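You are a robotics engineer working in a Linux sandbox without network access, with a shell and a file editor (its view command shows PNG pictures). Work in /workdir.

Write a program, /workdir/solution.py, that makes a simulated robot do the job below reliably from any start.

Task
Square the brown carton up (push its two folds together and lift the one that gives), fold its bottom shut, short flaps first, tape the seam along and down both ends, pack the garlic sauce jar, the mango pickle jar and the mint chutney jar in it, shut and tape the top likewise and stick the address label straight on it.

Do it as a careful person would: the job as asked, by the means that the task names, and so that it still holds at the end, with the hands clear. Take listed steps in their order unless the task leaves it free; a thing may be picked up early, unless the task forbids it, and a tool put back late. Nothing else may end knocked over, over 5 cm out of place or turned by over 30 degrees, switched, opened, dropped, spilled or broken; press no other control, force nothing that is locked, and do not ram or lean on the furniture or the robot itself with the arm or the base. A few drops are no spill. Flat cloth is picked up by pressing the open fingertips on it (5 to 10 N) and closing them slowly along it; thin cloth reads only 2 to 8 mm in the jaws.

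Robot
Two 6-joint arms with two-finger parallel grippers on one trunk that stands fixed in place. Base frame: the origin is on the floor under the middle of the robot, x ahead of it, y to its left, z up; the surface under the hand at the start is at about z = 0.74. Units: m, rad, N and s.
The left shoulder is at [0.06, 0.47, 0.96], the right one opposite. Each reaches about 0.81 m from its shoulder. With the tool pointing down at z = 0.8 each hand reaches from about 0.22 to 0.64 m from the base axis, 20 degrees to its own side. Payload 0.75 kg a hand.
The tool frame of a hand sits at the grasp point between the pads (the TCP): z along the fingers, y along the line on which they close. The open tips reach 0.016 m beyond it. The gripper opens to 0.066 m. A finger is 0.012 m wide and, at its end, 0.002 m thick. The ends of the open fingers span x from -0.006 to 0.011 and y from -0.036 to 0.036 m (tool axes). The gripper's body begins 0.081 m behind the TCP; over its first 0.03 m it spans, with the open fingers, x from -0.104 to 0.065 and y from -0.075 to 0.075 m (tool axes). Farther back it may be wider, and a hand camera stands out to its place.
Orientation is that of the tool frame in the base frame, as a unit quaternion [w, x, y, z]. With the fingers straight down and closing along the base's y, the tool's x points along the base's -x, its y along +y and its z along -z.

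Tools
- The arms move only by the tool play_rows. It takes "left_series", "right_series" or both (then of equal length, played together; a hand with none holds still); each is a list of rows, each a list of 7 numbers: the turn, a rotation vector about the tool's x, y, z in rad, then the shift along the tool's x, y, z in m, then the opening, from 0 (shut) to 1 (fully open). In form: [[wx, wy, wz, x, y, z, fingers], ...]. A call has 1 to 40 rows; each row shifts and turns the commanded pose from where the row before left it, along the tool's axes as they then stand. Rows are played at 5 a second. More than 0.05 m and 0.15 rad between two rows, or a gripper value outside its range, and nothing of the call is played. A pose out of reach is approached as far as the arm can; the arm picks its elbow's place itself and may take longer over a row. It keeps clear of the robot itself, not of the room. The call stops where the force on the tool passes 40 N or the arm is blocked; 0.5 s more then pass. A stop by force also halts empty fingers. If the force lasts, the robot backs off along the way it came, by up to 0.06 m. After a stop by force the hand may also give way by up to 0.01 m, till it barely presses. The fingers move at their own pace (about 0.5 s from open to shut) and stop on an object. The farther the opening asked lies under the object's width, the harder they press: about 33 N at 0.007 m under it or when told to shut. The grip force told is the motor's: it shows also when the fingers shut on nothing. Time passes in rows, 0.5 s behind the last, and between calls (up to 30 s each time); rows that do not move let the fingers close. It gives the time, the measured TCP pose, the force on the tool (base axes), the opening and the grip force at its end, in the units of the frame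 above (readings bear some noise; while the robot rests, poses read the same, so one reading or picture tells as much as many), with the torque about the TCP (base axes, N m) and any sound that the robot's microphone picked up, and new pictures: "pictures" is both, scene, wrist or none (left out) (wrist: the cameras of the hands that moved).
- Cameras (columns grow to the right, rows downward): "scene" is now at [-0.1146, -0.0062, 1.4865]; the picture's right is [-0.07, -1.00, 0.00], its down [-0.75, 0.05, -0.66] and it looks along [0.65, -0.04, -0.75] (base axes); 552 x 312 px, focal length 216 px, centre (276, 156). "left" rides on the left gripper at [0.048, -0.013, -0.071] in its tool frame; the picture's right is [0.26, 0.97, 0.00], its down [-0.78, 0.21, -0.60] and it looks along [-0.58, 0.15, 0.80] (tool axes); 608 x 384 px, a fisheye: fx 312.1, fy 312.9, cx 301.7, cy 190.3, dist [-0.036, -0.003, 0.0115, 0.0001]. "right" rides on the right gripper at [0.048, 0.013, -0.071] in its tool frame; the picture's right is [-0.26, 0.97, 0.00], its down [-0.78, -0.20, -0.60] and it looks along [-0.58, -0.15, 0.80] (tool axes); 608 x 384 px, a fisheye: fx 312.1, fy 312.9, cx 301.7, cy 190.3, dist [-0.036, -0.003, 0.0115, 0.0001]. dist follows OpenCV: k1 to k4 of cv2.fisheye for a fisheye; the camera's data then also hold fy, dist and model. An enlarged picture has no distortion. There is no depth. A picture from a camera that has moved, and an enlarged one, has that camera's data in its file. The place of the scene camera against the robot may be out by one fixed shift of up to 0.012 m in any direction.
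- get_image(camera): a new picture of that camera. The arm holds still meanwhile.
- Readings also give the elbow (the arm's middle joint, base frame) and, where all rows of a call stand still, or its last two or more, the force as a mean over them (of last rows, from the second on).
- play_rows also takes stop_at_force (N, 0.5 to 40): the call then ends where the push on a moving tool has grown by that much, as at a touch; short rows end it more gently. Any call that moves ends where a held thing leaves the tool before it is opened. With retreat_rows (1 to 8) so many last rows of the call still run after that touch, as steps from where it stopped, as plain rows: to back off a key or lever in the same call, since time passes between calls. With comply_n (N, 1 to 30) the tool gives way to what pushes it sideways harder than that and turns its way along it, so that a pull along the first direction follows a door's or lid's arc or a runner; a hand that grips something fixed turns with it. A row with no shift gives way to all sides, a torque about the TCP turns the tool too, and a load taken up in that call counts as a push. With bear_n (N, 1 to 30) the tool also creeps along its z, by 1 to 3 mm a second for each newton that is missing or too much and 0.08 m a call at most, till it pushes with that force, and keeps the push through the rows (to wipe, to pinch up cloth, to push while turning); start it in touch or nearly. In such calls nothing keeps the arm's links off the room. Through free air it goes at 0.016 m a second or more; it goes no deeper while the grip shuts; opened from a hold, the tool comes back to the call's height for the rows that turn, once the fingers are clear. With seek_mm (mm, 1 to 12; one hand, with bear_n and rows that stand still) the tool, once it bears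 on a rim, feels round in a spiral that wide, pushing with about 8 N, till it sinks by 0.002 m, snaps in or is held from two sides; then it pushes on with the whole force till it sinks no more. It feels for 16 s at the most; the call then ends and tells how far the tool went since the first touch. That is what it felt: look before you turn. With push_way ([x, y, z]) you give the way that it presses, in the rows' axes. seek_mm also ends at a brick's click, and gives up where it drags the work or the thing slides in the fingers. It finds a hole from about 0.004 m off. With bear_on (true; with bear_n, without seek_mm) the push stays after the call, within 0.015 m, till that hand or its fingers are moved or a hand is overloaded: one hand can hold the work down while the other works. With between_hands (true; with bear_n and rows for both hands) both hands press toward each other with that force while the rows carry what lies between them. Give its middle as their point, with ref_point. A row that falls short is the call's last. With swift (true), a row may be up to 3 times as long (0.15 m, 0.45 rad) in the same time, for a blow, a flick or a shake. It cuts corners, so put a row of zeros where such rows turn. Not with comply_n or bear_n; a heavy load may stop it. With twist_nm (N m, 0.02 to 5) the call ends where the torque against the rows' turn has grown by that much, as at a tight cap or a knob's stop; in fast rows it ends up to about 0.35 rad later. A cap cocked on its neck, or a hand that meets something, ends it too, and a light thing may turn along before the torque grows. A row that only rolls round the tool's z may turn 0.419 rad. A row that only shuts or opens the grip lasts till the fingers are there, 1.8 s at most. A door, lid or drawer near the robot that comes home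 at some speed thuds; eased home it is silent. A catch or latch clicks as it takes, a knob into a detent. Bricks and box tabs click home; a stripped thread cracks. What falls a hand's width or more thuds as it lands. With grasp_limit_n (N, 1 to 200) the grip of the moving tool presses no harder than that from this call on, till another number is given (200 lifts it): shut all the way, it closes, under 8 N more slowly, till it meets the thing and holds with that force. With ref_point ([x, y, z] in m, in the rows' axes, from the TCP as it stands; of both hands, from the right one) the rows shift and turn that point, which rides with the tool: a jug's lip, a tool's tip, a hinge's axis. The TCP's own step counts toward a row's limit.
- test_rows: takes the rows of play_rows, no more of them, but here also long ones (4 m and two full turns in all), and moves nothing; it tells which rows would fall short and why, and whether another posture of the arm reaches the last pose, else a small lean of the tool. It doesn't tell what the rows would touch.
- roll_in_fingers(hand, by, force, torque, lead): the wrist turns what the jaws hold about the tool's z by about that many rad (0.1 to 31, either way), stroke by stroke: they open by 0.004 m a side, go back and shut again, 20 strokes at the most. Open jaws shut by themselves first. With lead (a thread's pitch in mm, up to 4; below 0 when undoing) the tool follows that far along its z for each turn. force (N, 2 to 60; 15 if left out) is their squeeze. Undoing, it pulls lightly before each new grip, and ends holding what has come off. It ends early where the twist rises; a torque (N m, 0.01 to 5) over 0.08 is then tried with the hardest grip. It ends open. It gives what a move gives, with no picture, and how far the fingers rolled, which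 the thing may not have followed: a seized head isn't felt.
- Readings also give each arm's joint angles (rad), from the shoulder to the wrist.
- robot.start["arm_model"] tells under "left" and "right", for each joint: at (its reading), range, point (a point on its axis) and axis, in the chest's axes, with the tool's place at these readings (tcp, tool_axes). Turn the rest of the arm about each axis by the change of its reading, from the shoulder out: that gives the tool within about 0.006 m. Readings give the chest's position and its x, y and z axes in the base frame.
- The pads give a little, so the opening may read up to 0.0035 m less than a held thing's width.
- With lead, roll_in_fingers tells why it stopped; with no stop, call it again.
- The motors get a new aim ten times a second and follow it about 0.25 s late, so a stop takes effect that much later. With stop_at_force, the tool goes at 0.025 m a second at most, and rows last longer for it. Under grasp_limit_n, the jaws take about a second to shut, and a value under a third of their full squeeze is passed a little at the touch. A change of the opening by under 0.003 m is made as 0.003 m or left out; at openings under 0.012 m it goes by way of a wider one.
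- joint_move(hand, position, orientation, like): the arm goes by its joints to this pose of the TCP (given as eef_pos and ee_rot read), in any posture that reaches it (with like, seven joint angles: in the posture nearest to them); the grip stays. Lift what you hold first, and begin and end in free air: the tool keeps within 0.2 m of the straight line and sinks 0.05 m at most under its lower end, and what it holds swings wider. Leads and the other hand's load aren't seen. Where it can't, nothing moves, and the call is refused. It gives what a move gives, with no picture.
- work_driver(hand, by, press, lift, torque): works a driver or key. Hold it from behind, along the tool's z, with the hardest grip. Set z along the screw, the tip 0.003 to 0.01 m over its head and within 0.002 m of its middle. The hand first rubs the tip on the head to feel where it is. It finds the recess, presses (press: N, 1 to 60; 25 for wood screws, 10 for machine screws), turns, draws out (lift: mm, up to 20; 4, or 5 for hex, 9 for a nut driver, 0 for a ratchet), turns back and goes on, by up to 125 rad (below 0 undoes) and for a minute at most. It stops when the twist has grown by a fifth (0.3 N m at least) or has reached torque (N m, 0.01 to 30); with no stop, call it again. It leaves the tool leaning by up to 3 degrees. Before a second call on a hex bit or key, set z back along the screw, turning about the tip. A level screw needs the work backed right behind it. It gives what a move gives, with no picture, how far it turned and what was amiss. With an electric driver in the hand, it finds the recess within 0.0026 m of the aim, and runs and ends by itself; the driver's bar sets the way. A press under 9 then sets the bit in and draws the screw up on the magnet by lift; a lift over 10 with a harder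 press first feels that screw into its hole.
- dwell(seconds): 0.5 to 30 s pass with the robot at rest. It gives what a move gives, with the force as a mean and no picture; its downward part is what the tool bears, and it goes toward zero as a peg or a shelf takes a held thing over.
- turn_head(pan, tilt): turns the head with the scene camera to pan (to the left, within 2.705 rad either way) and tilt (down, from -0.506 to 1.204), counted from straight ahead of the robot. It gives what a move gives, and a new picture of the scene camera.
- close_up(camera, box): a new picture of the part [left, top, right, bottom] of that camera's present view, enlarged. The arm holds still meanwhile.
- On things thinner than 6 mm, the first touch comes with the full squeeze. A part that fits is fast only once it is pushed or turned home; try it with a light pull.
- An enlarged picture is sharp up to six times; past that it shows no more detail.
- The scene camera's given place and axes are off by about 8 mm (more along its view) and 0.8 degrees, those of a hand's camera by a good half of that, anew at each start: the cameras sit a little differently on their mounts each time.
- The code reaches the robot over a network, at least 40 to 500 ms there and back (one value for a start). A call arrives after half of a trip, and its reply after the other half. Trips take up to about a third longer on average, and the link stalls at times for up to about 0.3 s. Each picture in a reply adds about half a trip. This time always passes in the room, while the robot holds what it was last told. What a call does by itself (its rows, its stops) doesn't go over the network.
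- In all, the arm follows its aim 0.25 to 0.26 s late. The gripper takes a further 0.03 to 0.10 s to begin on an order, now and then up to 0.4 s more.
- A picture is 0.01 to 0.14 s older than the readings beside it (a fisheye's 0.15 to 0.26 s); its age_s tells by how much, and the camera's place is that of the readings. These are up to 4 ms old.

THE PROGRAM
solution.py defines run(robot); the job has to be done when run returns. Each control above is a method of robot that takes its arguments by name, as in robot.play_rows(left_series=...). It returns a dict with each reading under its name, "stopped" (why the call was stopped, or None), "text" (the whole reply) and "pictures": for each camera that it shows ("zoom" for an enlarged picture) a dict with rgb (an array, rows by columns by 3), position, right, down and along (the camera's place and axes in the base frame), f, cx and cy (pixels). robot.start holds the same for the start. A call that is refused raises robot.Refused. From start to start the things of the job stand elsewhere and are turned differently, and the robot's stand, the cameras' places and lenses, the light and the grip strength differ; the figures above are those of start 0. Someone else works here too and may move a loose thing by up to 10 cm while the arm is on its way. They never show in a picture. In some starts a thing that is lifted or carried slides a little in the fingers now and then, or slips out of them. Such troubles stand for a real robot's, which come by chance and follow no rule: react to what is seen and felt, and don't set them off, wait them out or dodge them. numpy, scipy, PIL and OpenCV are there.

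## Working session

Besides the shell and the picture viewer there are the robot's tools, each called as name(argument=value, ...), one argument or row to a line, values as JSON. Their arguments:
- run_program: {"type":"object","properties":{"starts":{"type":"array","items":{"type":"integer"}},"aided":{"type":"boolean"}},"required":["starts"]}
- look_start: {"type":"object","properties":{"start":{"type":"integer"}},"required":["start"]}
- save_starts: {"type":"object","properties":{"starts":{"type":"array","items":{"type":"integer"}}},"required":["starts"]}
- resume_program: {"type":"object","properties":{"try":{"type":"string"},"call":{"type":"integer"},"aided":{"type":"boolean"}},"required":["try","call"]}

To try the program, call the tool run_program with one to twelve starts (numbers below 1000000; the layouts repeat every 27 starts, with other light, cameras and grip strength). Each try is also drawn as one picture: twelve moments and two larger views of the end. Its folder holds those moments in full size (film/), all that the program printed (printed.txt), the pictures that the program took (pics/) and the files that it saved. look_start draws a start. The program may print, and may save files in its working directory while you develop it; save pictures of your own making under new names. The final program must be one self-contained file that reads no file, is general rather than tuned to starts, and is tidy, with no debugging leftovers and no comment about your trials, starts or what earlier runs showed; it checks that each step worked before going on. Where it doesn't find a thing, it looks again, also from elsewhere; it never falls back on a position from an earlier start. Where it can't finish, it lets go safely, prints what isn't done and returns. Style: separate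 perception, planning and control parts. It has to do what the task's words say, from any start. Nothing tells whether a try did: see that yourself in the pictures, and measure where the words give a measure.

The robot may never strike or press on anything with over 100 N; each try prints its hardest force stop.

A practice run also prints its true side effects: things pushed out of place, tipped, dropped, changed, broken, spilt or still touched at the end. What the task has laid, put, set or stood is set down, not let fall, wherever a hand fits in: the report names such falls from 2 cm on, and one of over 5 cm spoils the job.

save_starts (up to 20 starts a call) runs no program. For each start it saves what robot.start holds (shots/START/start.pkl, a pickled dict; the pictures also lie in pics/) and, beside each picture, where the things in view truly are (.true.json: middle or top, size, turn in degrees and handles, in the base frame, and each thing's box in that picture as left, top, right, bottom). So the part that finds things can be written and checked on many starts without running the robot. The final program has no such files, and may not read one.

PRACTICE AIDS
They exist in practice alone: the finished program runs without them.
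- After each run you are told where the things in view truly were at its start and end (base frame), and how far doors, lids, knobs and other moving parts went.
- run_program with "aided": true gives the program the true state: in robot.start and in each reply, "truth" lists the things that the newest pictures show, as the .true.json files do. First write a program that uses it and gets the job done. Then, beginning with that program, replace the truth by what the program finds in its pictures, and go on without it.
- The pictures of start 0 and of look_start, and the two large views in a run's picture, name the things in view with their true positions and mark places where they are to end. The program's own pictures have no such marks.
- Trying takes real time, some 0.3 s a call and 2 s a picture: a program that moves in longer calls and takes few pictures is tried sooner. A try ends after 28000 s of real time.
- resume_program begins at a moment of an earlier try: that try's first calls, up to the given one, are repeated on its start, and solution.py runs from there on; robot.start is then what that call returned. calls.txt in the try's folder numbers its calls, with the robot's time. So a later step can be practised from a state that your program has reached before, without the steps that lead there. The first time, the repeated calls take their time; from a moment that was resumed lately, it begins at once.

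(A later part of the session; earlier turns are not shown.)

```bash
cd /workdir && ls && wc -l src/*.py dev.py solution.py
```

```text
__pycache__
dev.py
fake.py
film.sh
last.sh
lib.py
mont.py
pics
runs
shots
solution.py
src
start0
tmp
  177 src/a_geometry.py
  216 src/b_control.py
  119 src/c_space.py
  207 src/d_plan.py
  165 src/e_see.py
   70 src/f_job.py
  145 dev.py
   45 solution.py
 1144 total
```

```bash
cd /workdir && cat src/a_geometry.py src/b_control.py
```

```text
import itertools
import re

import cv2
import numpy as np
from scipy.optimize import least_squares
from scipy.spatial.transform import Rotation

# ======================================================================
# Geometry
# ======================================================================

X, Y, Z = np.eye(3)
HANDS = ("left", "right")


class Trouble(Exception):
    """A step could not be done."""


def unit(v):
    v = np.asarray(v, float)
    return v / np.linalg.norm(v)


def level(v):
    """The horizontal unit vector under v."""
    return unit([v[0], v[1], 0.0])


def rot(axis, degrees):
    return Rotation.from_rotvec(unit(axis) * np.radians(degrees)).as_matrix()


def rot_exp(v):
    return Rotation.from_rotvec(np.asarray(v, float)).as_matrix()


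def rot_log(R):
    return Rotation.from_matrix(R).as_rotvec()


def heading(degrees):
    return rot(Z, degrees) @ X


def yaw_of(v):
    return float(np.degrees(np.arctan2(v[1], v[0])))


def pose(p, R):
    T = np.eye(4)
    T[:3, :3], T[:3, 3] = R, p
    return T


def axes(z, y=None, x=None):
    """Tool axes with the fingers along z, and y or x as near as can be to the one given."""
    z = unit(z)
    if y is None:
        y = np.cross(z, x)
    y = np.asarray(y, float)
    y = unit(y - z * (y @ z))
    return np.column_stack([np.cross(y, z), y, z])


def lean(toward, degrees):
    """A finger direction that points down and, by this angle, toward a level direction."""
    t = np.radians(degrees)
    return np.asarray(toward) * np.sin(t) - Z * np.cos(t)


def put(spot, point, R):
    """The tool pose with axes R that brings a spot of the tool to a point of the room."""
    return pose(np.asarray(point) - R @ np.asarray(spot, float), R)


def apply(T, p):
    return np.asarray(p, float) @ T[:3, :3].T + T[:3, 3]


def shifted(T, d):
    return pose(T[:3, 3] + d, T[:3, :3])


def turned(T, R, about):
    return pose(about + R @ (T[:3, 3] - about), R @ T[:3, :3])


def blend(A, B, t):
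    turn = rot_log(A[:3, :3].T @ B[:3, :3])
    return pose(A[:3, 3] + (B[:3, 3] - A[:3, 3]) * t, A[:3, :3] @ rot_exp(turn * t))


def apart(A, B):
    """Distance and angle between two poses."""
    return np.linalg.norm(B[:3, 3] - A[:3, 3]), np.linalg.norm(rot_log(A[:3, :3].T @ B[:3, :3]))


# ======================================================================
# Arm model
# ======================================================================

SHOULDER = {"left": np.array([0.06, 0.47, 0.96]), "right": np.array([0.06, -0.47, 0.96])}
MIRROR = {"left": -1.0, "right": 1.0}
UPPER_ARM, FOREARM, HAND_LENGTH, ELBOW_SET = 0.3059, 0.300, 0.1997, np.arctan2(0.06, 0.3)
JOINT_LOW = np.array([-3.054, -1.815, 0.035, -3.054, -1.8326, -3.054])
JOINT_HIGH = np.array([3.054, 1.2217, 3.106, 3.054, 2.199, 3.054])
JAW = 0.066
TIP = 0.016


def _rz(a):
    c, s = np.cos(a), np.sin(a)
    return np.array([[c, -s, 0], [s, c, 0], [0, 0, 1]])


def _ry(a):
    c, s = np.cos(a), np.sin(a)
    return np.array([[c, 0, s], [0, 1, 0], [-s, 0, c]])


def links(hand, q):
    """Elbow, wrist and tool pose at the joint angles q."""
    m = MIRROR[hand]
    waist = _rz(m * q[0])
    elbow = SHOULDER[hand] + waist @ _ry(q[1] + ELBOW_SET)[:, 2] * UPPER_ARM
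    fore = waist @ _ry(q[1] + q[2])
    wrist = elbow + fore[:, 2] * FOREARM
    R = fore @ _rz(m * q[3]) @ _ry(q[4]) @ _rz(m * q[5])
    return elbow, wrist, pose(wrist + R[:, 2] * HAND_LENGTH, R)


def forward(hand, q):
    return links(hand, q)[2]


def postures(hand, T):
    """The joint angles that reach a pose: wrist bent forward first, then backward."""
    m = MIRROR[hand]
    d = T[:3, 3] - T[:3, 2] * HAND_LENGTH - SHOULDER[hand]
    reach = np.linalg.norm(d)
    if not 0.12 < reach < UPPER_ARM + FOREARM - 0.002:
        return []
    waist, pitch = np.arctan2(d[1], d[0]), np.arctan2(np.hypot(d[0], d[1]), d[2])
    upper = pitch - np.arccos((UPPER_ARM**2 + reach**2 - FOREARM**2) / (2 * UPPER_ARM * reach))
    fore = pitch + np.arccos((FOREARM**2 + reach**2 - UPPER_ARM**2) / (2 * FOREARM * reach))
    M = (_rz(waist) @ _ry(fore)).T @ T[:3, :3]
    return [np.array([m * waist, upper - ELBOW_SET, fore - upper + ELBOW_SET,
                      m * np.arctan2(s * M[1, 2], s * M[0, 2]), s * np.arccos(np.clip(M[2, 2], -1, 1)),
                      m * np.arctan2(s * M[2, 1], -s * M[2, 0])]) for s in (1, -1)]


def inverse(hand, T, near):
    """The joint angles for a pose that follow on from the angles near, or None."""
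    found = postures(hand, T)
    for q in found:
        q[[3, 5]] += 2 * np.pi * np.round((near - q)[[3, 5]] / (2 * np.pi))
    return min(found, key=lambda q: np.abs(q - near).sum(), default=None)


def within_limits(q, margin=0.03):
    return q is not None and (q > JOINT_LOW + margin).all() and (q < JOINT_HIGH - margin).all()


def joint_lag(hand, q):
    """How far the soft joints rest from their command: the sag, and half the friction band."""
    m = MIRROR[hand]
    elbow, wrist, T = links(hand, q)
    out = _rz(m * q[0])[:, 0]
    upper, fore, tool = (elbow - SHOULDER[hand]) @ out, (wrist - elbow) @ out, T[:3, 2] @ out
    frame = _rz(m * q[0]) @ _ry(q[1] + q[2])
    weight = np.cross(T[:3, 2], -Z)
    sag = [0.0, 2 + 66 * upper + 42 * fore + 4 * tool, 4.0,
           6 * m * weight @ frame[:, 2], 6 * weight @ (frame @ _rz(m * q[3]))[:, 1], 0.0]
    band = [3.0, 10.4 + 28 * upper + 15.7 * fore, 7.5, 3.3, 4.6, 3.4]
    return np.array(sag) * 1e-3, np.array(band) * 1e-3
from a_geometry import *

# ======================================================================
# Control
# ======================================================================

ROW_SHIFT, ROW_TURN, ROWS_PER_CALL = 0.049, 0.147, 40


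class Arm:
    """What one arm has been told, where it is meant to be, its joints' zero errors and the state of their friction."""

    def __init__(self, hand):
        self.hand = hand
        self.command = None
        self.aim = None
        self.way = np.zeros(6)
        self.trim = np.zeros(6)
        self.zero = np.zeros(6)
        self.opening = 1.0

    def command_for(self, q):
        """The pose to command so that the joints come to rest at q."""
        self.way = np.clip(self.way + (q - self.aim) / 0.002, -1, 1)
        self.aim = q
        sag, band = joint_lag(self.hand, q)
        wanted = q - self.zero - sag + self.way * band - self.trim
        return forward(self.hand, np.clip(wanted, JOINT_LOW + 0.005, JOINT_HIGH - 0.005))


class Arms:
    """Moves both arms along joint paths and makes up for their sag and friction."""

    def __init__(self, robot):
        self.robot = robot
        self.reading = robot.start
        self.arm = {h: Arm(h) for h in HANDS}
        self.halted = None
        for h in HANDS:
            self.arm[h].opening = min(1.0, self.gap(h) / JAW)
            self.anchor(h)

    # ---- readings

    def take(self, reply):
        if "left_eef_pos" in reply:
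            self.reading = reply
        return reply

    def read_joints(self, hand):
        return np.array(self.reading[hand + "_joint angles"])[[0, 1, 3, 4, 5, 6]]

    def read_pose(self, hand):
        w, x, y, z = self.reading[hand + "_ee_rot"]
        return pose(self.reading[hand + "_eef_pos"], Rotation.from_quat([x, y, z, w]).as_matrix())

    def joints(self, hand):
        return self.read_joints(hand) + self.arm[hand].zero

    def pose(self, hand):
        return forward(hand, self.joints(hand))

    def set_zero(self, hand, zero):
        arm = self.arm[hand]
        arm.aim, arm.zero = arm.aim + zero - arm.zero, zero

    def aim(self, hand):
        return forward(hand, self.arm[hand].aim)

    def miss(self, hand):
        """From where the tool is meant to be to where it is."""
        return self.pose(hand)[:3, 3] - self.aim(hand)[:3, 3]

    def gap(self, hand):
        return self.reading[hand + "_finger_gap"]

    # ---- motion

    def anchor(self, hand):
        """Make the arm's commanded pose known again by sending it to where it is."""
        T = self.read_pose(hand)
        self._send(hand, T, self.read_joints(hand))
        self._restart(hand, T)

    def _send(self, hand, T, q):
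        x, y, z, w = Rotation.from_matrix(T[:3, :3]).as_quat()
        try:
            return not self.take(self.robot.joint_move(hand=hand, position=T[:3, 3].tolist(), orientation=[w, x, y, z],
                                                       like=np.insert(q, 2, 0.0).tolist()))["stopped"]
        except self.robot.Refused:
            return False

    def _restart(self, hand, command):
        arm = self.arm[hand]
        arm.command, arm.aim, arm.way = command, self.joints(hand), np.zeros(6)

    def play(self, paths, loose=True, **options):
        """Play lists of (joint angles, opening), one for each moving hand. False if the arms were halted.

        With loose, the fingers are not meant to hold anything, so it is no halt when something leaves them."""
        rows, steps_of_rows = {h: [] for h in paths}, []
        for i in range(max(map(len, paths.values()))):
            steps = {h: path[min(i, len(path) - 1)] for h, path in paths.items()}
            goals = {h: self.arm[h].command_for(q) for h, (q, _) in steps.items()}
            spans = [apart(self.arm[h].command, T) for h, T in goals.items()]
            parts = int(max(max(d / ROW_SHIFT, a / ROW_TURN) for d, a in spans)) + 1
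            steps_of_rows += [i] * parts
            for h, goal in goals.items():
                arm = self.arm[h]
                arm.opening = float(np.clip(steps[h][1], 0, 1))
                for k in range(parts):
                    T = blend(arm.command, goal, 1 / (parts - k))
                    D = np.linalg.inv(arm.command) @ T
                    rows[h].append([*rot_log(D[:3, :3]).tolist(), *D[:3, 3].tolist(), arm.opening])
                    arm.command = T
        self.halted = None
        for i in range(0, len(steps_of_rows), ROWS_PER_CALL):
            series = {h + "_series": r[i:i + ROWS_PER_CALL] for h, r in rows.items()}
            reply = self.take(self.robot.play_rows(**series, **options))
            if reply["stopped"] or "out of reach" in reply["text"]:
                self.halted = reply["stopped"] or "out of reach"
                for h in paths:
                    self.anchor(h)
                row = re.search(r"row (\d+)", self.halted)
                if loose and row and "left the tool" in self.halted:
                    step = steps_of_rows[min(i + int(row[1]), len(steps_of_rows) - 1)]
                    return self.play({h: path[min(step, len(path) - 1):] for h, path in paths.items()}, **options)
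                return False
        return True

    def solve(self, hand, poses):
        """The joint path through these poses from the arm's present aim."""
        q, path = self.arm[hand].aim, []
        for T in poses:
            q = inverse(hand, T, q)
            if not within_limits(q, 0.0):
                raise Trouble(f"the {hand} hand cannot reach {T[:3, 3].round(3)}")
            path.append(q)
        return path

    def follow(self, left=None, right=None, grips=None, **options):
        """Lead the hands through lists of poses, a row for each; grips holds an opening or a list of them."""
        paths = {}
        for h, poses in zip(HANDS, (left, right)):
            grip = (grips or {}).get(h)
            if poses is None and grip is None:
                continue
            qs = self.solve(h, poses) if poses is not None else [self.arm[h].aim]
            grip = self.arm[h].opening if grip is None else grip
            paths[h] = list(zip(qs, np.broadcast_to(grip, len(qs))))
        return self.play(paths, **options)

    def move(self, left=None, right=None, speed=0.2, grips=None, **options):
        """Move the hands along straight lines, so that they arrive together."""
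        goals = {h: [T] for h, T in zip(HANDS, (left, right)) if T is not None}
        return self.trace(**goals, speed=speed, grips=grips, **options)

    def trace(self, left=None, right=None, speed=0.2, grips=None, **options):
        """Lead the hands through lists of poses of equal length, on straight lines between them; grips may hold such lists too."""
        ways = {h: [self.aim(h)] + list(poses) for h, poses in zip(HANDS, (left, right)) if poses is not None}
        lines, marks = {h: [] for h in ways}, [0]
        for i in range(len(next(iter(ways.values()))) - 1):
            spans = [apart(w[i], w[i + 1]) for w in ways.values()]
            n = int(max(max(d * 5 / speed, a / 0.13) for d, a in spans)) + 1
            for h, w in ways.items():
                lines[h] += [blend(w[i], w[i + 1], (k + 1) / n) for k in range(n)]
            marks.append(marks[-1] + n)
        grips = {h: g if np.isscalar(g) else np.interp(np.arange(marks[-1]) + 1, marks, [self.arm[h].opening, *g])
                 for h, g in (grips or {}).items()}
        return self.follow(**lines, grips=grips, **options)

    def swing(self, left=None, right=None, grips=None):
        """Move the arms by their joints, through lists of joint angles."""
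        paths = {}
        for h, stops in zip(HANDS, (left, right)):
            if stops is None:
                continue
            q, path = self.arm[h].aim, []
            for goal in stops:
                samples = [forward(h, q + (goal - q) * t) for t in np.linspace(0, 1, 11)]
                pace = max(max(d / 0.04, a / 0.13) for d, a in map(apart, samples, samples[1:])) * 10
                n = int(max(pace, np.abs(goal - q).max() / 0.2)) + 1
                path += [q + (goal - q) * (i + 1) / n for i in range(n)]
                q = goal
            paths[h] = [(q, (grips or {}).get(h, self.arm[h].opening)) for q in path]
        return self.play(paths)

    def grip(self, left=None, right=None, **options):
        wanted = {h: g for h, g in zip(HANDS, (left, right)) if g is not None}
        return self.play({h: [(self.arm[h].aim, g)] for h, g in wanted.items()}, **options)

    def settle(self, hand, back=0.01 * Z, within=0.0015, along=None, tries=4):
        """Bring a hand in free air to its aim: learn what it misses by, draw back and come again."""
        arm, goal = self.arm[hand], self.aim(hand)
        for _ in range(tries):
            miss = self.miss(hand)
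            if (np.linalg.norm(miss) if along is None else abs(miss @ along)) < within:
                return True
            arm.trim += 0.7 * (self.joints(hand) - arm.aim)
            self.follow(**{hand: [shifted(goal, back * k) for k in (1, 0.4, 0)]})
        return False

    def insist(self, goals, ways, most=0.02, rounds=2):
        """Lead hands that work against something past their goals, along these ways, by as much as they have stayed behind."""
        lead = dict.fromkeys(goals, 0.0)
        for _ in range(rounds):
            for h, T in goals.items():
                lead[h] = float(np.clip(lead[h] + (T[:3, 3] - self.pose(h)[:3, 3]) @ ways[h], 0, most))
            self.move(**{h: shifted(T, lead[h] * ways[h]) for h, T in goals.items()}, speed=0.05)
        return lead

    def rest(self, *hands):
        """Let hands stay where they are, held by their joints' friction and pressing on nothing."""
        for h in hands:
            self.arm[h].aim, self.arm[h].way = self.joints(h), np.zeros(6)
        self.play({h: [(self.arm[h].aim, self.arm[h].opening)] for h in hands})
```

```bash
cd /workdir && cat src/c_space.py src/d_plan.py
```

```text
from a_geometry import *

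# ======================================================================
# Planning: free space
# ======================================================================

TABLE = 0.74


class Block:
    """A box that the arms keep clear of."""

    def __init__(self, T, size):
        self.T, self.half = T, np.asarray(size, float) / 2

    def distance(self, points):
        d = np.abs((points - self.T[:3, 3]) @ self.T[:3, :3]) - self.half
        return np.linalg.norm(np.maximum(d, 0), axis=1) + np.minimum(d.max(axis=1), 0)


def standing(middle, yaw, size):
    """A block that stands on the table."""
    return Block(pose([middle[0], middle[1], TABLE + size[2] / 2], rot(Z, yaw)), size)


PLATFORM = Block(pose([-0.125, 0, 0.7], np.eye(3)), [0.6, 1.24, 0.28])
TABLE_TOP = Block(pose([0.7, 0, TABLE - 0.1], np.eye(3)), [1.1, 3.0, 0.2])

FINGER_BALLS = np.array([[0.0, 0.002, 0.010, 0.006], [0.002, 0.005, -0.008, 0.009],
                         [0.004, 0.008, -0.03, 0.013], [0.005, 0.012, -0.06, 0.019]])
HAND_BALLS = np.array([[0, y, -0.1, 0.023] for y in (-0.054, -0.027, 0, 0.027, 0.054)]
                      + [[0.044, y, -0.084, 0.023] for y in (-0.012, 0.012)]
                      + [[-0.045, 0, -0.112, 0.03], [-0.076, 0, -0.108, 0.029], [0.03, 0, -0.115, 0.03],
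                         [0, 0, -0.135, 0.04], [0, 0, -0.168, 0.04], [0, 0, -0.2, 0.04]])
FINGERS = 2 * len(FINGER_BALLS)


def hand_balls(T, opening, load=None):
    """Balls (x, y, z, radius) that fill a hand at this pose, the fingers first, and what it holds."""
    finger = FINGER_BALLS + [0, opening * JAW / 2, 0, 0]
    balls = np.vstack([finger, finger * [1, -1, 1, 1], HAND_BALLS] + ([] if load is None else [load]))
    return np.column_stack([apply(T, balls[:, :3]), balls[:, 3]])


def arm_balls(hand, q, opening, load=None):
    elbow, wrist, T = links(hand, q)
    t = np.linspace(0, 1, 7)[:, None]
    line = np.vstack([wrist + t[1:] * (elbow - wrist), elbow + t[1:5] * (SHOULDER[hand] - elbow)])
    return np.vstack([hand_balls(T, opening, load), np.column_stack([line, np.full(len(line), 0.038)])])


def room_gap(balls, blocks):
    return min((float((b.distance(balls[:, :3]) - balls[:, 3]).min()) for b in blocks), default=1.0)


def ball_gap(a, b):
    return float((np.linalg.norm(a[:, None, :3] - b[:, :3], axis=2) - a[:, 3:] - b[:, 3]).min())


def own_gap(hand, balls):
    """How far a hand and its load are from the platform and from the foot and upper part of their own arm."""
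    foot = np.array([[*(SHOULDER[hand] - k * Z), r] for k, r in ((0, 0.06), (0.07, 0.08))])
    return min(room_gap(balls, [PLATFORM]), ball_gap(balls[:-10], np.vstack([foot, balls[-3:]])))


def ease(hand, q):
    """How far a posture is from the arm's limits, in rad: joint ends, full stretch and a straight wrist."""
    return min((q - JOINT_LOW).min(), (JOINT_HIGH - q).min(), (q[2] - 0.42) * 0.7, abs(q[4]) * 0.7)


def joint_paths(hand, poses):
    """The unbroken joint paths through a list of poses, one for each way of the wrist."""
    found = []
    for q in postures(hand, poses[0]):
        path = [q]
        for T in poses[1:]:
            q = inverse(hand, T, path[-1])
            if q is None or np.abs(q - path[-1]).max() > 1.2:
                break
            path.append(q)
        if len(path) == len(poses) and all(within_limits(q) for q in path):
            found.append(path)
    return found


def between(a, b, step=0.08):
    n = int(np.abs((b - a) * [1.5, 1.5, 1, 0.6, 0.6, 0.4]).max() / step) + 2
    return [a + (b - a) * t for t in np.linspace(0, 1, n)]


def find_route(start, goal, gap, wanted=0.03):
    """Joint angles to pass on the way to a goal so that gap(q) stays near what is wanted or what the ends allow."""
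    ends = [(q, min(gap(q), wanted)) for q in (start, goal)]

    def free(a, b):
        for q in between(a, b):
            needed = min(wanted, *(g + 0.03 * np.abs(q - e).max() for e, g in ends)) - 0.004
            if gap(q) < needed:
                return False
        return True

    if free(start, goal):
        return [goal]
    rng = np.random.default_rng(0)
    trees = [[[start]], [[goal]]]
    for turn in range(600):
        grown, other = trees[turn % 2], trees[1 - turn % 2]
        mix = rng.uniform()
        q = start * mix + goal * (1 - mix) + [0, -0.3, -0.1, 0, 0, 0] + rng.normal(size=6) * (0.2 + turn / 600)
        q = np.clip(q, JOINT_LOW + 0.1, JOINT_HIGH - 0.1)
        branch = min(grown, key=lambda b: np.abs(b[-1] - q).sum() + 0.5 * len(b))
        if gap(q) < wanted or not free(branch[-1], q):
            continue
        grown.append(branch + [q])
        for rest in sorted(other, key=lambda b: np.abs(b[-1] - q).sum() + 0.5 * len(b))[:2]:
            if free(q, rest[-1]):
                route = grown[-1] + rest[::-1]
                return (route if turn % 2 == 0 else route[::-1])[1:]
    raise Trouble("there is no free way for the arm")
from c_space import *

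# ======================================================================
# Planning: the carton and the hands' ways round it
# ======================================================================

# The carton's frame lies in the middle of its walls: x along it, z from its bottom to its top.
HINGE_LONG, HINGE_SHORT, CARD = 0.21, 0.14, 0.0037
HALF = np.array([HINGE_LONG / 2 + CARD, HINGE_SHORT / 2 + CARD, 0.0505])
FLAP, SLOT = 0.0705, 0.003
FAR, RIGHT, NEAR, LEFT = range(4)
OUTWARD = (Y, X, -Y, -X)


def carton_panels(K, square, flaps):
    """Poses and half sizes of the walls and flaps. flaps holds the fold angles at the bottom and at the top, by side."""
    e = HINGE_SHORT / 2 * (rot(Z, -square) @ X)
    corners = [-e - X * HINGE_LONG / 2, -e + X * HINGE_LONG / 2, e + X * HINGE_LONG / 2, e - X * HINGE_LONG / 2]
    poses, halves = np.tile(np.eye(4), (12, 1, 1)), np.zeros((12, 3))
    for i in range(4):
        a, b = corners[i], corners[(i + 1) % 4]
        length = np.linalg.norm(b - a)
        along = (b - a) / length
        out = np.array([-along[1], along[0], 0])
        middle, height = (a + b) / 2 + out * CARD / 2, HALF[2] - CARD * (i % 2)
        poses[i, :3], halves[i] = np.column_stack([along, out, Z, middle]), [length / 2, CARD / 2, height]
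        for k, end in enumerate((-1, 1)):
            t = np.radians(flaps[k][i])
            up, face = end * Z * np.cos(t) - out * np.sin(t), out * np.cos(t) + end * Z * np.sin(t)
            poses[4 + 4 * k + i, :3] = np.column_stack([along * end, face, up, middle + end * height * Z + up * FLAP / 2])
            halves[4 + 4 * k + i] = [length / 2 - SLOT, CARD / 2, FLAP / 2]
    return K @ poses, halves


def carton_block(K, bottom=FLAP, top=FLAP):
    """The room that the carton takes with flaps standing out this far at its two ends."""
    return Block(K @ pose([0, 0, (top - bottom) / 2], np.eye(3)), 2 * HALF + [0, 0, top + bottom])


def resting_height(R, bottom, top):
    """How high the carton's middle is when it rests on the table with these axes."""
    return TABLE + abs(R[2, 0]) * HALF[0] + abs(R[2, 1]) * HALF[1] + max(R[2, 2] * (HALF[2] + bottom), -R[2, 2] * (HALF[2] + top))


class Way:
    """A joint path for one hand and how good it is: 1 with room and ease to spare, under 0 if it cannot be taken."""

    def __init__(self, hand, poses, path, opening, load, merit, note):
        self.hand, self.poses, self.path, self.merit, self.note = hand, poses, path, merit, note
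        self.grips = list(np.broadcast_to(opening, len(poses)))
        self.balls = [arm_balls(hand, q, g, load) for q, g in zip(path, self.grips)]


def find_ways(hand, choices, opening, blocks, work=None, load=None):
    """Ways for (poses, cost, note) choices, the best first. work holds, for each pose, blocks that only the fingers may touch."""
    ways = []
    for poses, cost, note in choices:
        for path in joint_paths(hand, poses):
            merit = min(min(ease(hand, q) for q in path) / 0.25, 1.0)
            if merit < 0:
                continue
            way = Way(hand, poses, path, opening, load, merit, note)
            every = np.vstack(way.balls)
            gaps = [room_gap(every, blocks)] + [own_gap(hand, b) for b in way.balls]
            for i, balls in enumerate(way.balls):
                gaps.append(0.01 + room_gap(balls[FINGERS:], [TABLE_TOP] + (work[i] if work else [])))
            way.merit = min(merit, min(gaps) / 0.03)
            if way.merit > 0:
                way.merit -= cost
                ways.append(way)
    return sorted(ways, key=lambda w: -w.merit)


def pair_ways(lefts, rights, most=12):
    """The best two ways that keep the arms apart when they are taken in step."""
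    best = None
    for a, b in itertools.product(lefts[:most], rights[:most]):
        merit = min(a.merit, b.merit) + 0.2 * max(a.merit, b.merit)
        if best is None or merit > best[0]:
            gap = min(ball_gap(p, q) for p, q in zip(a.balls, b.balls))
            merit += min(gap / 0.03 - 1, 0)
            if gap > 0 and (best is None or merit > best[0]):
                best = (merit, a, b)
    if best is None:
        raise Trouble("the hands find no way round the carton")
    return best[1:]


def turning_path(start, end, roll, bottom, top):
    """Poses of the carton as it is lifted, rolled by this angle about its length and set down."""
    yaw = (yaw_of(end[:3, 0]) - yaw_of(start[:3, 0]) + 180) % 360 - 180
    n = int(abs(roll) / 15) + 1 if roll else 5
    path = [start]
    for t in np.linspace(0, 1, n):
        R = rot(Z, yaw * t) @ start[:3, :3] @ rot(X, roll * t)
        p = start[:3, 3] + (end[:3, 3] - start[:3, 3]) * t
        p[2] = max(resting_height(R, bottom, top) + 0.02, TABLE + 0.13)
        path.append(pose(p, R))
    return path + [end]


def plan_squeeze(path, bottom, top, blocks, press, spot):
    """Ways for carrying the carton between the hands: the open right one turns it, the shut left one is its pivot."""
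    steps = [path[0]] * 2 + path + [path[-1]] * 2
    out = [0.04, 0.012] + [-press] * len(path) + [0.012, 0.04]
    share = np.clip((np.arange(len(steps)) - 3) / (len(path) - 3), 0, 1)
    work = [[Block(b.T, 2 * b.half - [2 * press, 0, 0])] for b in (carton_block(K, bottom, top) for K in steps)]

    def at_wall(K, side, R, gap):
        normal = side * K[:3, 0]
        edge = 0.006 * abs(R[:, 0] @ normal)
        return put([0, 0, TIP], apply(K, [side * HALF[0], *spot]) + normal * (gap + edge), R)

    rights, lefts = [], []
    for line, first, last in itertools.product(range(0, 360, 30), (-22, 0, 22), (-22, 0, 22)):
        poses = []
        for K, gap, t in zip(steps, out, share):
            y = K[:3, :3] @ rot(X, line) @ Y
            z = rot(y, first + (last - first) * t) @ -K[:3, 0]
            poses.append(at_wall(K, 1, axes(z, y=y), gap))
        tips = np.abs(spot) + 0.04 * np.abs(rot(X, line) @ Y)[1:]
        if (tips < HALF[1:] - 0.005).all():
            rights.append((poses, 0.002 * (abs(first) + abs(last)), (line, first, last)))
    for down, first, last, roll in itertools.product((10, 22), (-15, 0, 15), (-15, 0, 15), (-60, -30, 0, 30, 60)):
        poses = []
        for K, gap, t in zip(steps, out, share):
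            z = lean(rot(Z, first + (last - first) * t) @ level(K[:3, 0]), 90 - down)
            poses.append(at_wall(K, -1, rot(z, roll) @ axes(z, x=-Z), gap))
        lefts.append((poses, 0.002 * (down + abs(first) + abs(last)) + 0.0005 * abs(roll), (down, first, last, roll)))
    lefts, rights = find_ways("left", lefts, 0.0, blocks, work), find_ways("right", rights, 1.0, blocks, work)
    print([(w.note,round(w.merit,2)) for w in lefts[:3]],[(w.note,round(w.merit,2)) for w in rights[:3]])
    return pair_ways(lefts, rights)


def plan_pinch(path, side, end, bottom, top, blocks, work):
    """Ways for carrying the carton by the long flap on one side (+1 front, -1 back) at one end (+1 top, -1 bottom)."""
    ways = []
    for hand in HANDS:
        choices = []
        for slant, flip, aside in itertools.product(range(-45, 46, 15), (1, -1), (0, 0.04)):
            R = axes(rot(Y, slant) @ (-end * Z), y=flip * Y)
            G = put([0, 0, TIP], [-aside * np.sign(R[0, 2]), side * (HALF[1] - CARD / 2), end * (HALF[2] + FLAP - 0.032)], R)
            back = pose(end * 0.06 * Z, np.eye(3)) @ G
            choices.append(([path[0] @ back] + [K @ G for K in path] + [path[-1] @ back], 0.003 * abs(slant) + 3 * aside, (slant, flip, aside)))
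        room = [[carton_block(K, bottom, top)] for K in [path[0]] + path + [path[-1]]]
        ways += find_ways(hand, choices, 1.0, blocks, room)
    return sorted(ways, key=lambda w: -w.merit)


class Lid:
    """Hand poses for folding the upper end of the standing carton. Its frame lies in the middle of the rim."""

    def __init__(self, K):
        self.K, self.T = K, K @ pose(HALF[2] * Z, np.eye(3))

    def blocks(self, angles):
        poses, halves = carton_panels(self.K, 90, [np.zeros(4), angles])
        return [Block(self.K, 2 * HALF)] + [Block(T, 2 * h) for T, h in zip(poses[8:], halves[8:])]

    @staticmethod
    def on_flap(side, angle, radius):
        """A point on the outer face of a flap that is folded by this angle, and the face's normal."""
        out, t = OUTWARD[side], np.radians(angle)
        hinge = out * (HALF[1 - side % 2] - CARD / 2) - Z * CARD * (side % 2)
        normal = out * np.cos(t) + Z * np.sin(t)
        return hinge + radius * (Z * np.cos(t) - out * np.sin(t)) + normal * CARD / 2, normal

    def touch(self, point, normal, R, finger=0.0):
        return self.T @ put([0, finger, TIP], point + normal * 0.006 * abs(R[:, 0] @ normal), R)

    def fold(self, side, angles, aside, flip, slant=0.0, radius=0.052):
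        """Fingertips that lead a flap through these angles, always nearly square to it, from a pose clear of it."""
        out, poses = OUTWARD[side], []
        for angle, gap in [(angles[0], 0.04)] + [(a, 0.0) for a in angles]:
            point, normal = self.on_flap(side, angle, radius)
            R = axes(lean(-out, np.interp(angle, [0, 60, 90], [78, 30, 15])), x=flip * out)
            poses.append(self.touch(point + aside + gap * normal, normal, rot(R[:, 0] * flip, slant) @ R))
        return poses

    def hook(self, flip, rise):
        """Poses, openings and flap angles as one finger holds the right flap down and the other starts the far flap over it."""
        keys = [((0.064, 0.028, 0.1), (0.09, 0.122), 14, 0), ((0.064, 0.028, 0.03), (0.09, 0.052), 14, 0),
                ((0.064, 0.028, -0.008), (0.09, 0.014), 14, 0), ((0.064, 0.026, -0.009), (0.072, 0.031), 14, 0),
                ((0.064, 0.016, -0.011), (0.053, 0.03), 8, 25), ((0.064, 0.006, -0.013), (0.031, 0.027), 0, 48),
                ((0.064, 0.014, -0.003), (0.06, 0.036), 0, 20), ((0.066, 0.012, 0.02), (0.068, 0.05), 0, 20), ((0.075, 0.008, 0.11), (0.064, 0.14), 0, 20)]
        poses, grips = [], []
        for inner, outer, yaw, _ in keys:
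            z = lean(-heading(yaw), 90 - rise)
            span = np.r_[0, np.subtract(outer, inner[1:])]
            span[0] = -(span @ z) / z[0]
            gap = min(np.linalg.norm(span), JAW)
            poses.append(self.T @ put([0, -flip * gap / 2, TIP], inner, axes(z, y=flip * span)))
            grips.append(gap / JAW)
        return poses, grips, [key[3] for key in keys]

    def shut(self, flip, rise, yaw):
        """Poses and flap angles as the shut fingers, coming from the right, lead the far flap down and leave it."""
        R = axes(lean(-heading(yaw), 90 - rise), y=flip * rot(Z, yaw) @ Y)
        poses, angles = [], (25, 25, 40, 55, 70, 85, 100, 55)
        for angle, gap in zip(angles, (0.04, 0.012, 0, 0, 0, 0, 0, 0.05)):
            point, normal = self.on_flap(FAR, angle, 0.054)
            poses.append(self.touch(point + gap * normal + X * 0.012 * (angle / 90) ** 2, normal, R))
        return poses, angles

    def press(self, point, R, above=0.08):
        """Fingertips over a point of the lid and on it."""
        return [self.touch(np.asarray(point) + h * Z, Z, R) for h in (above, 0.0)]
```

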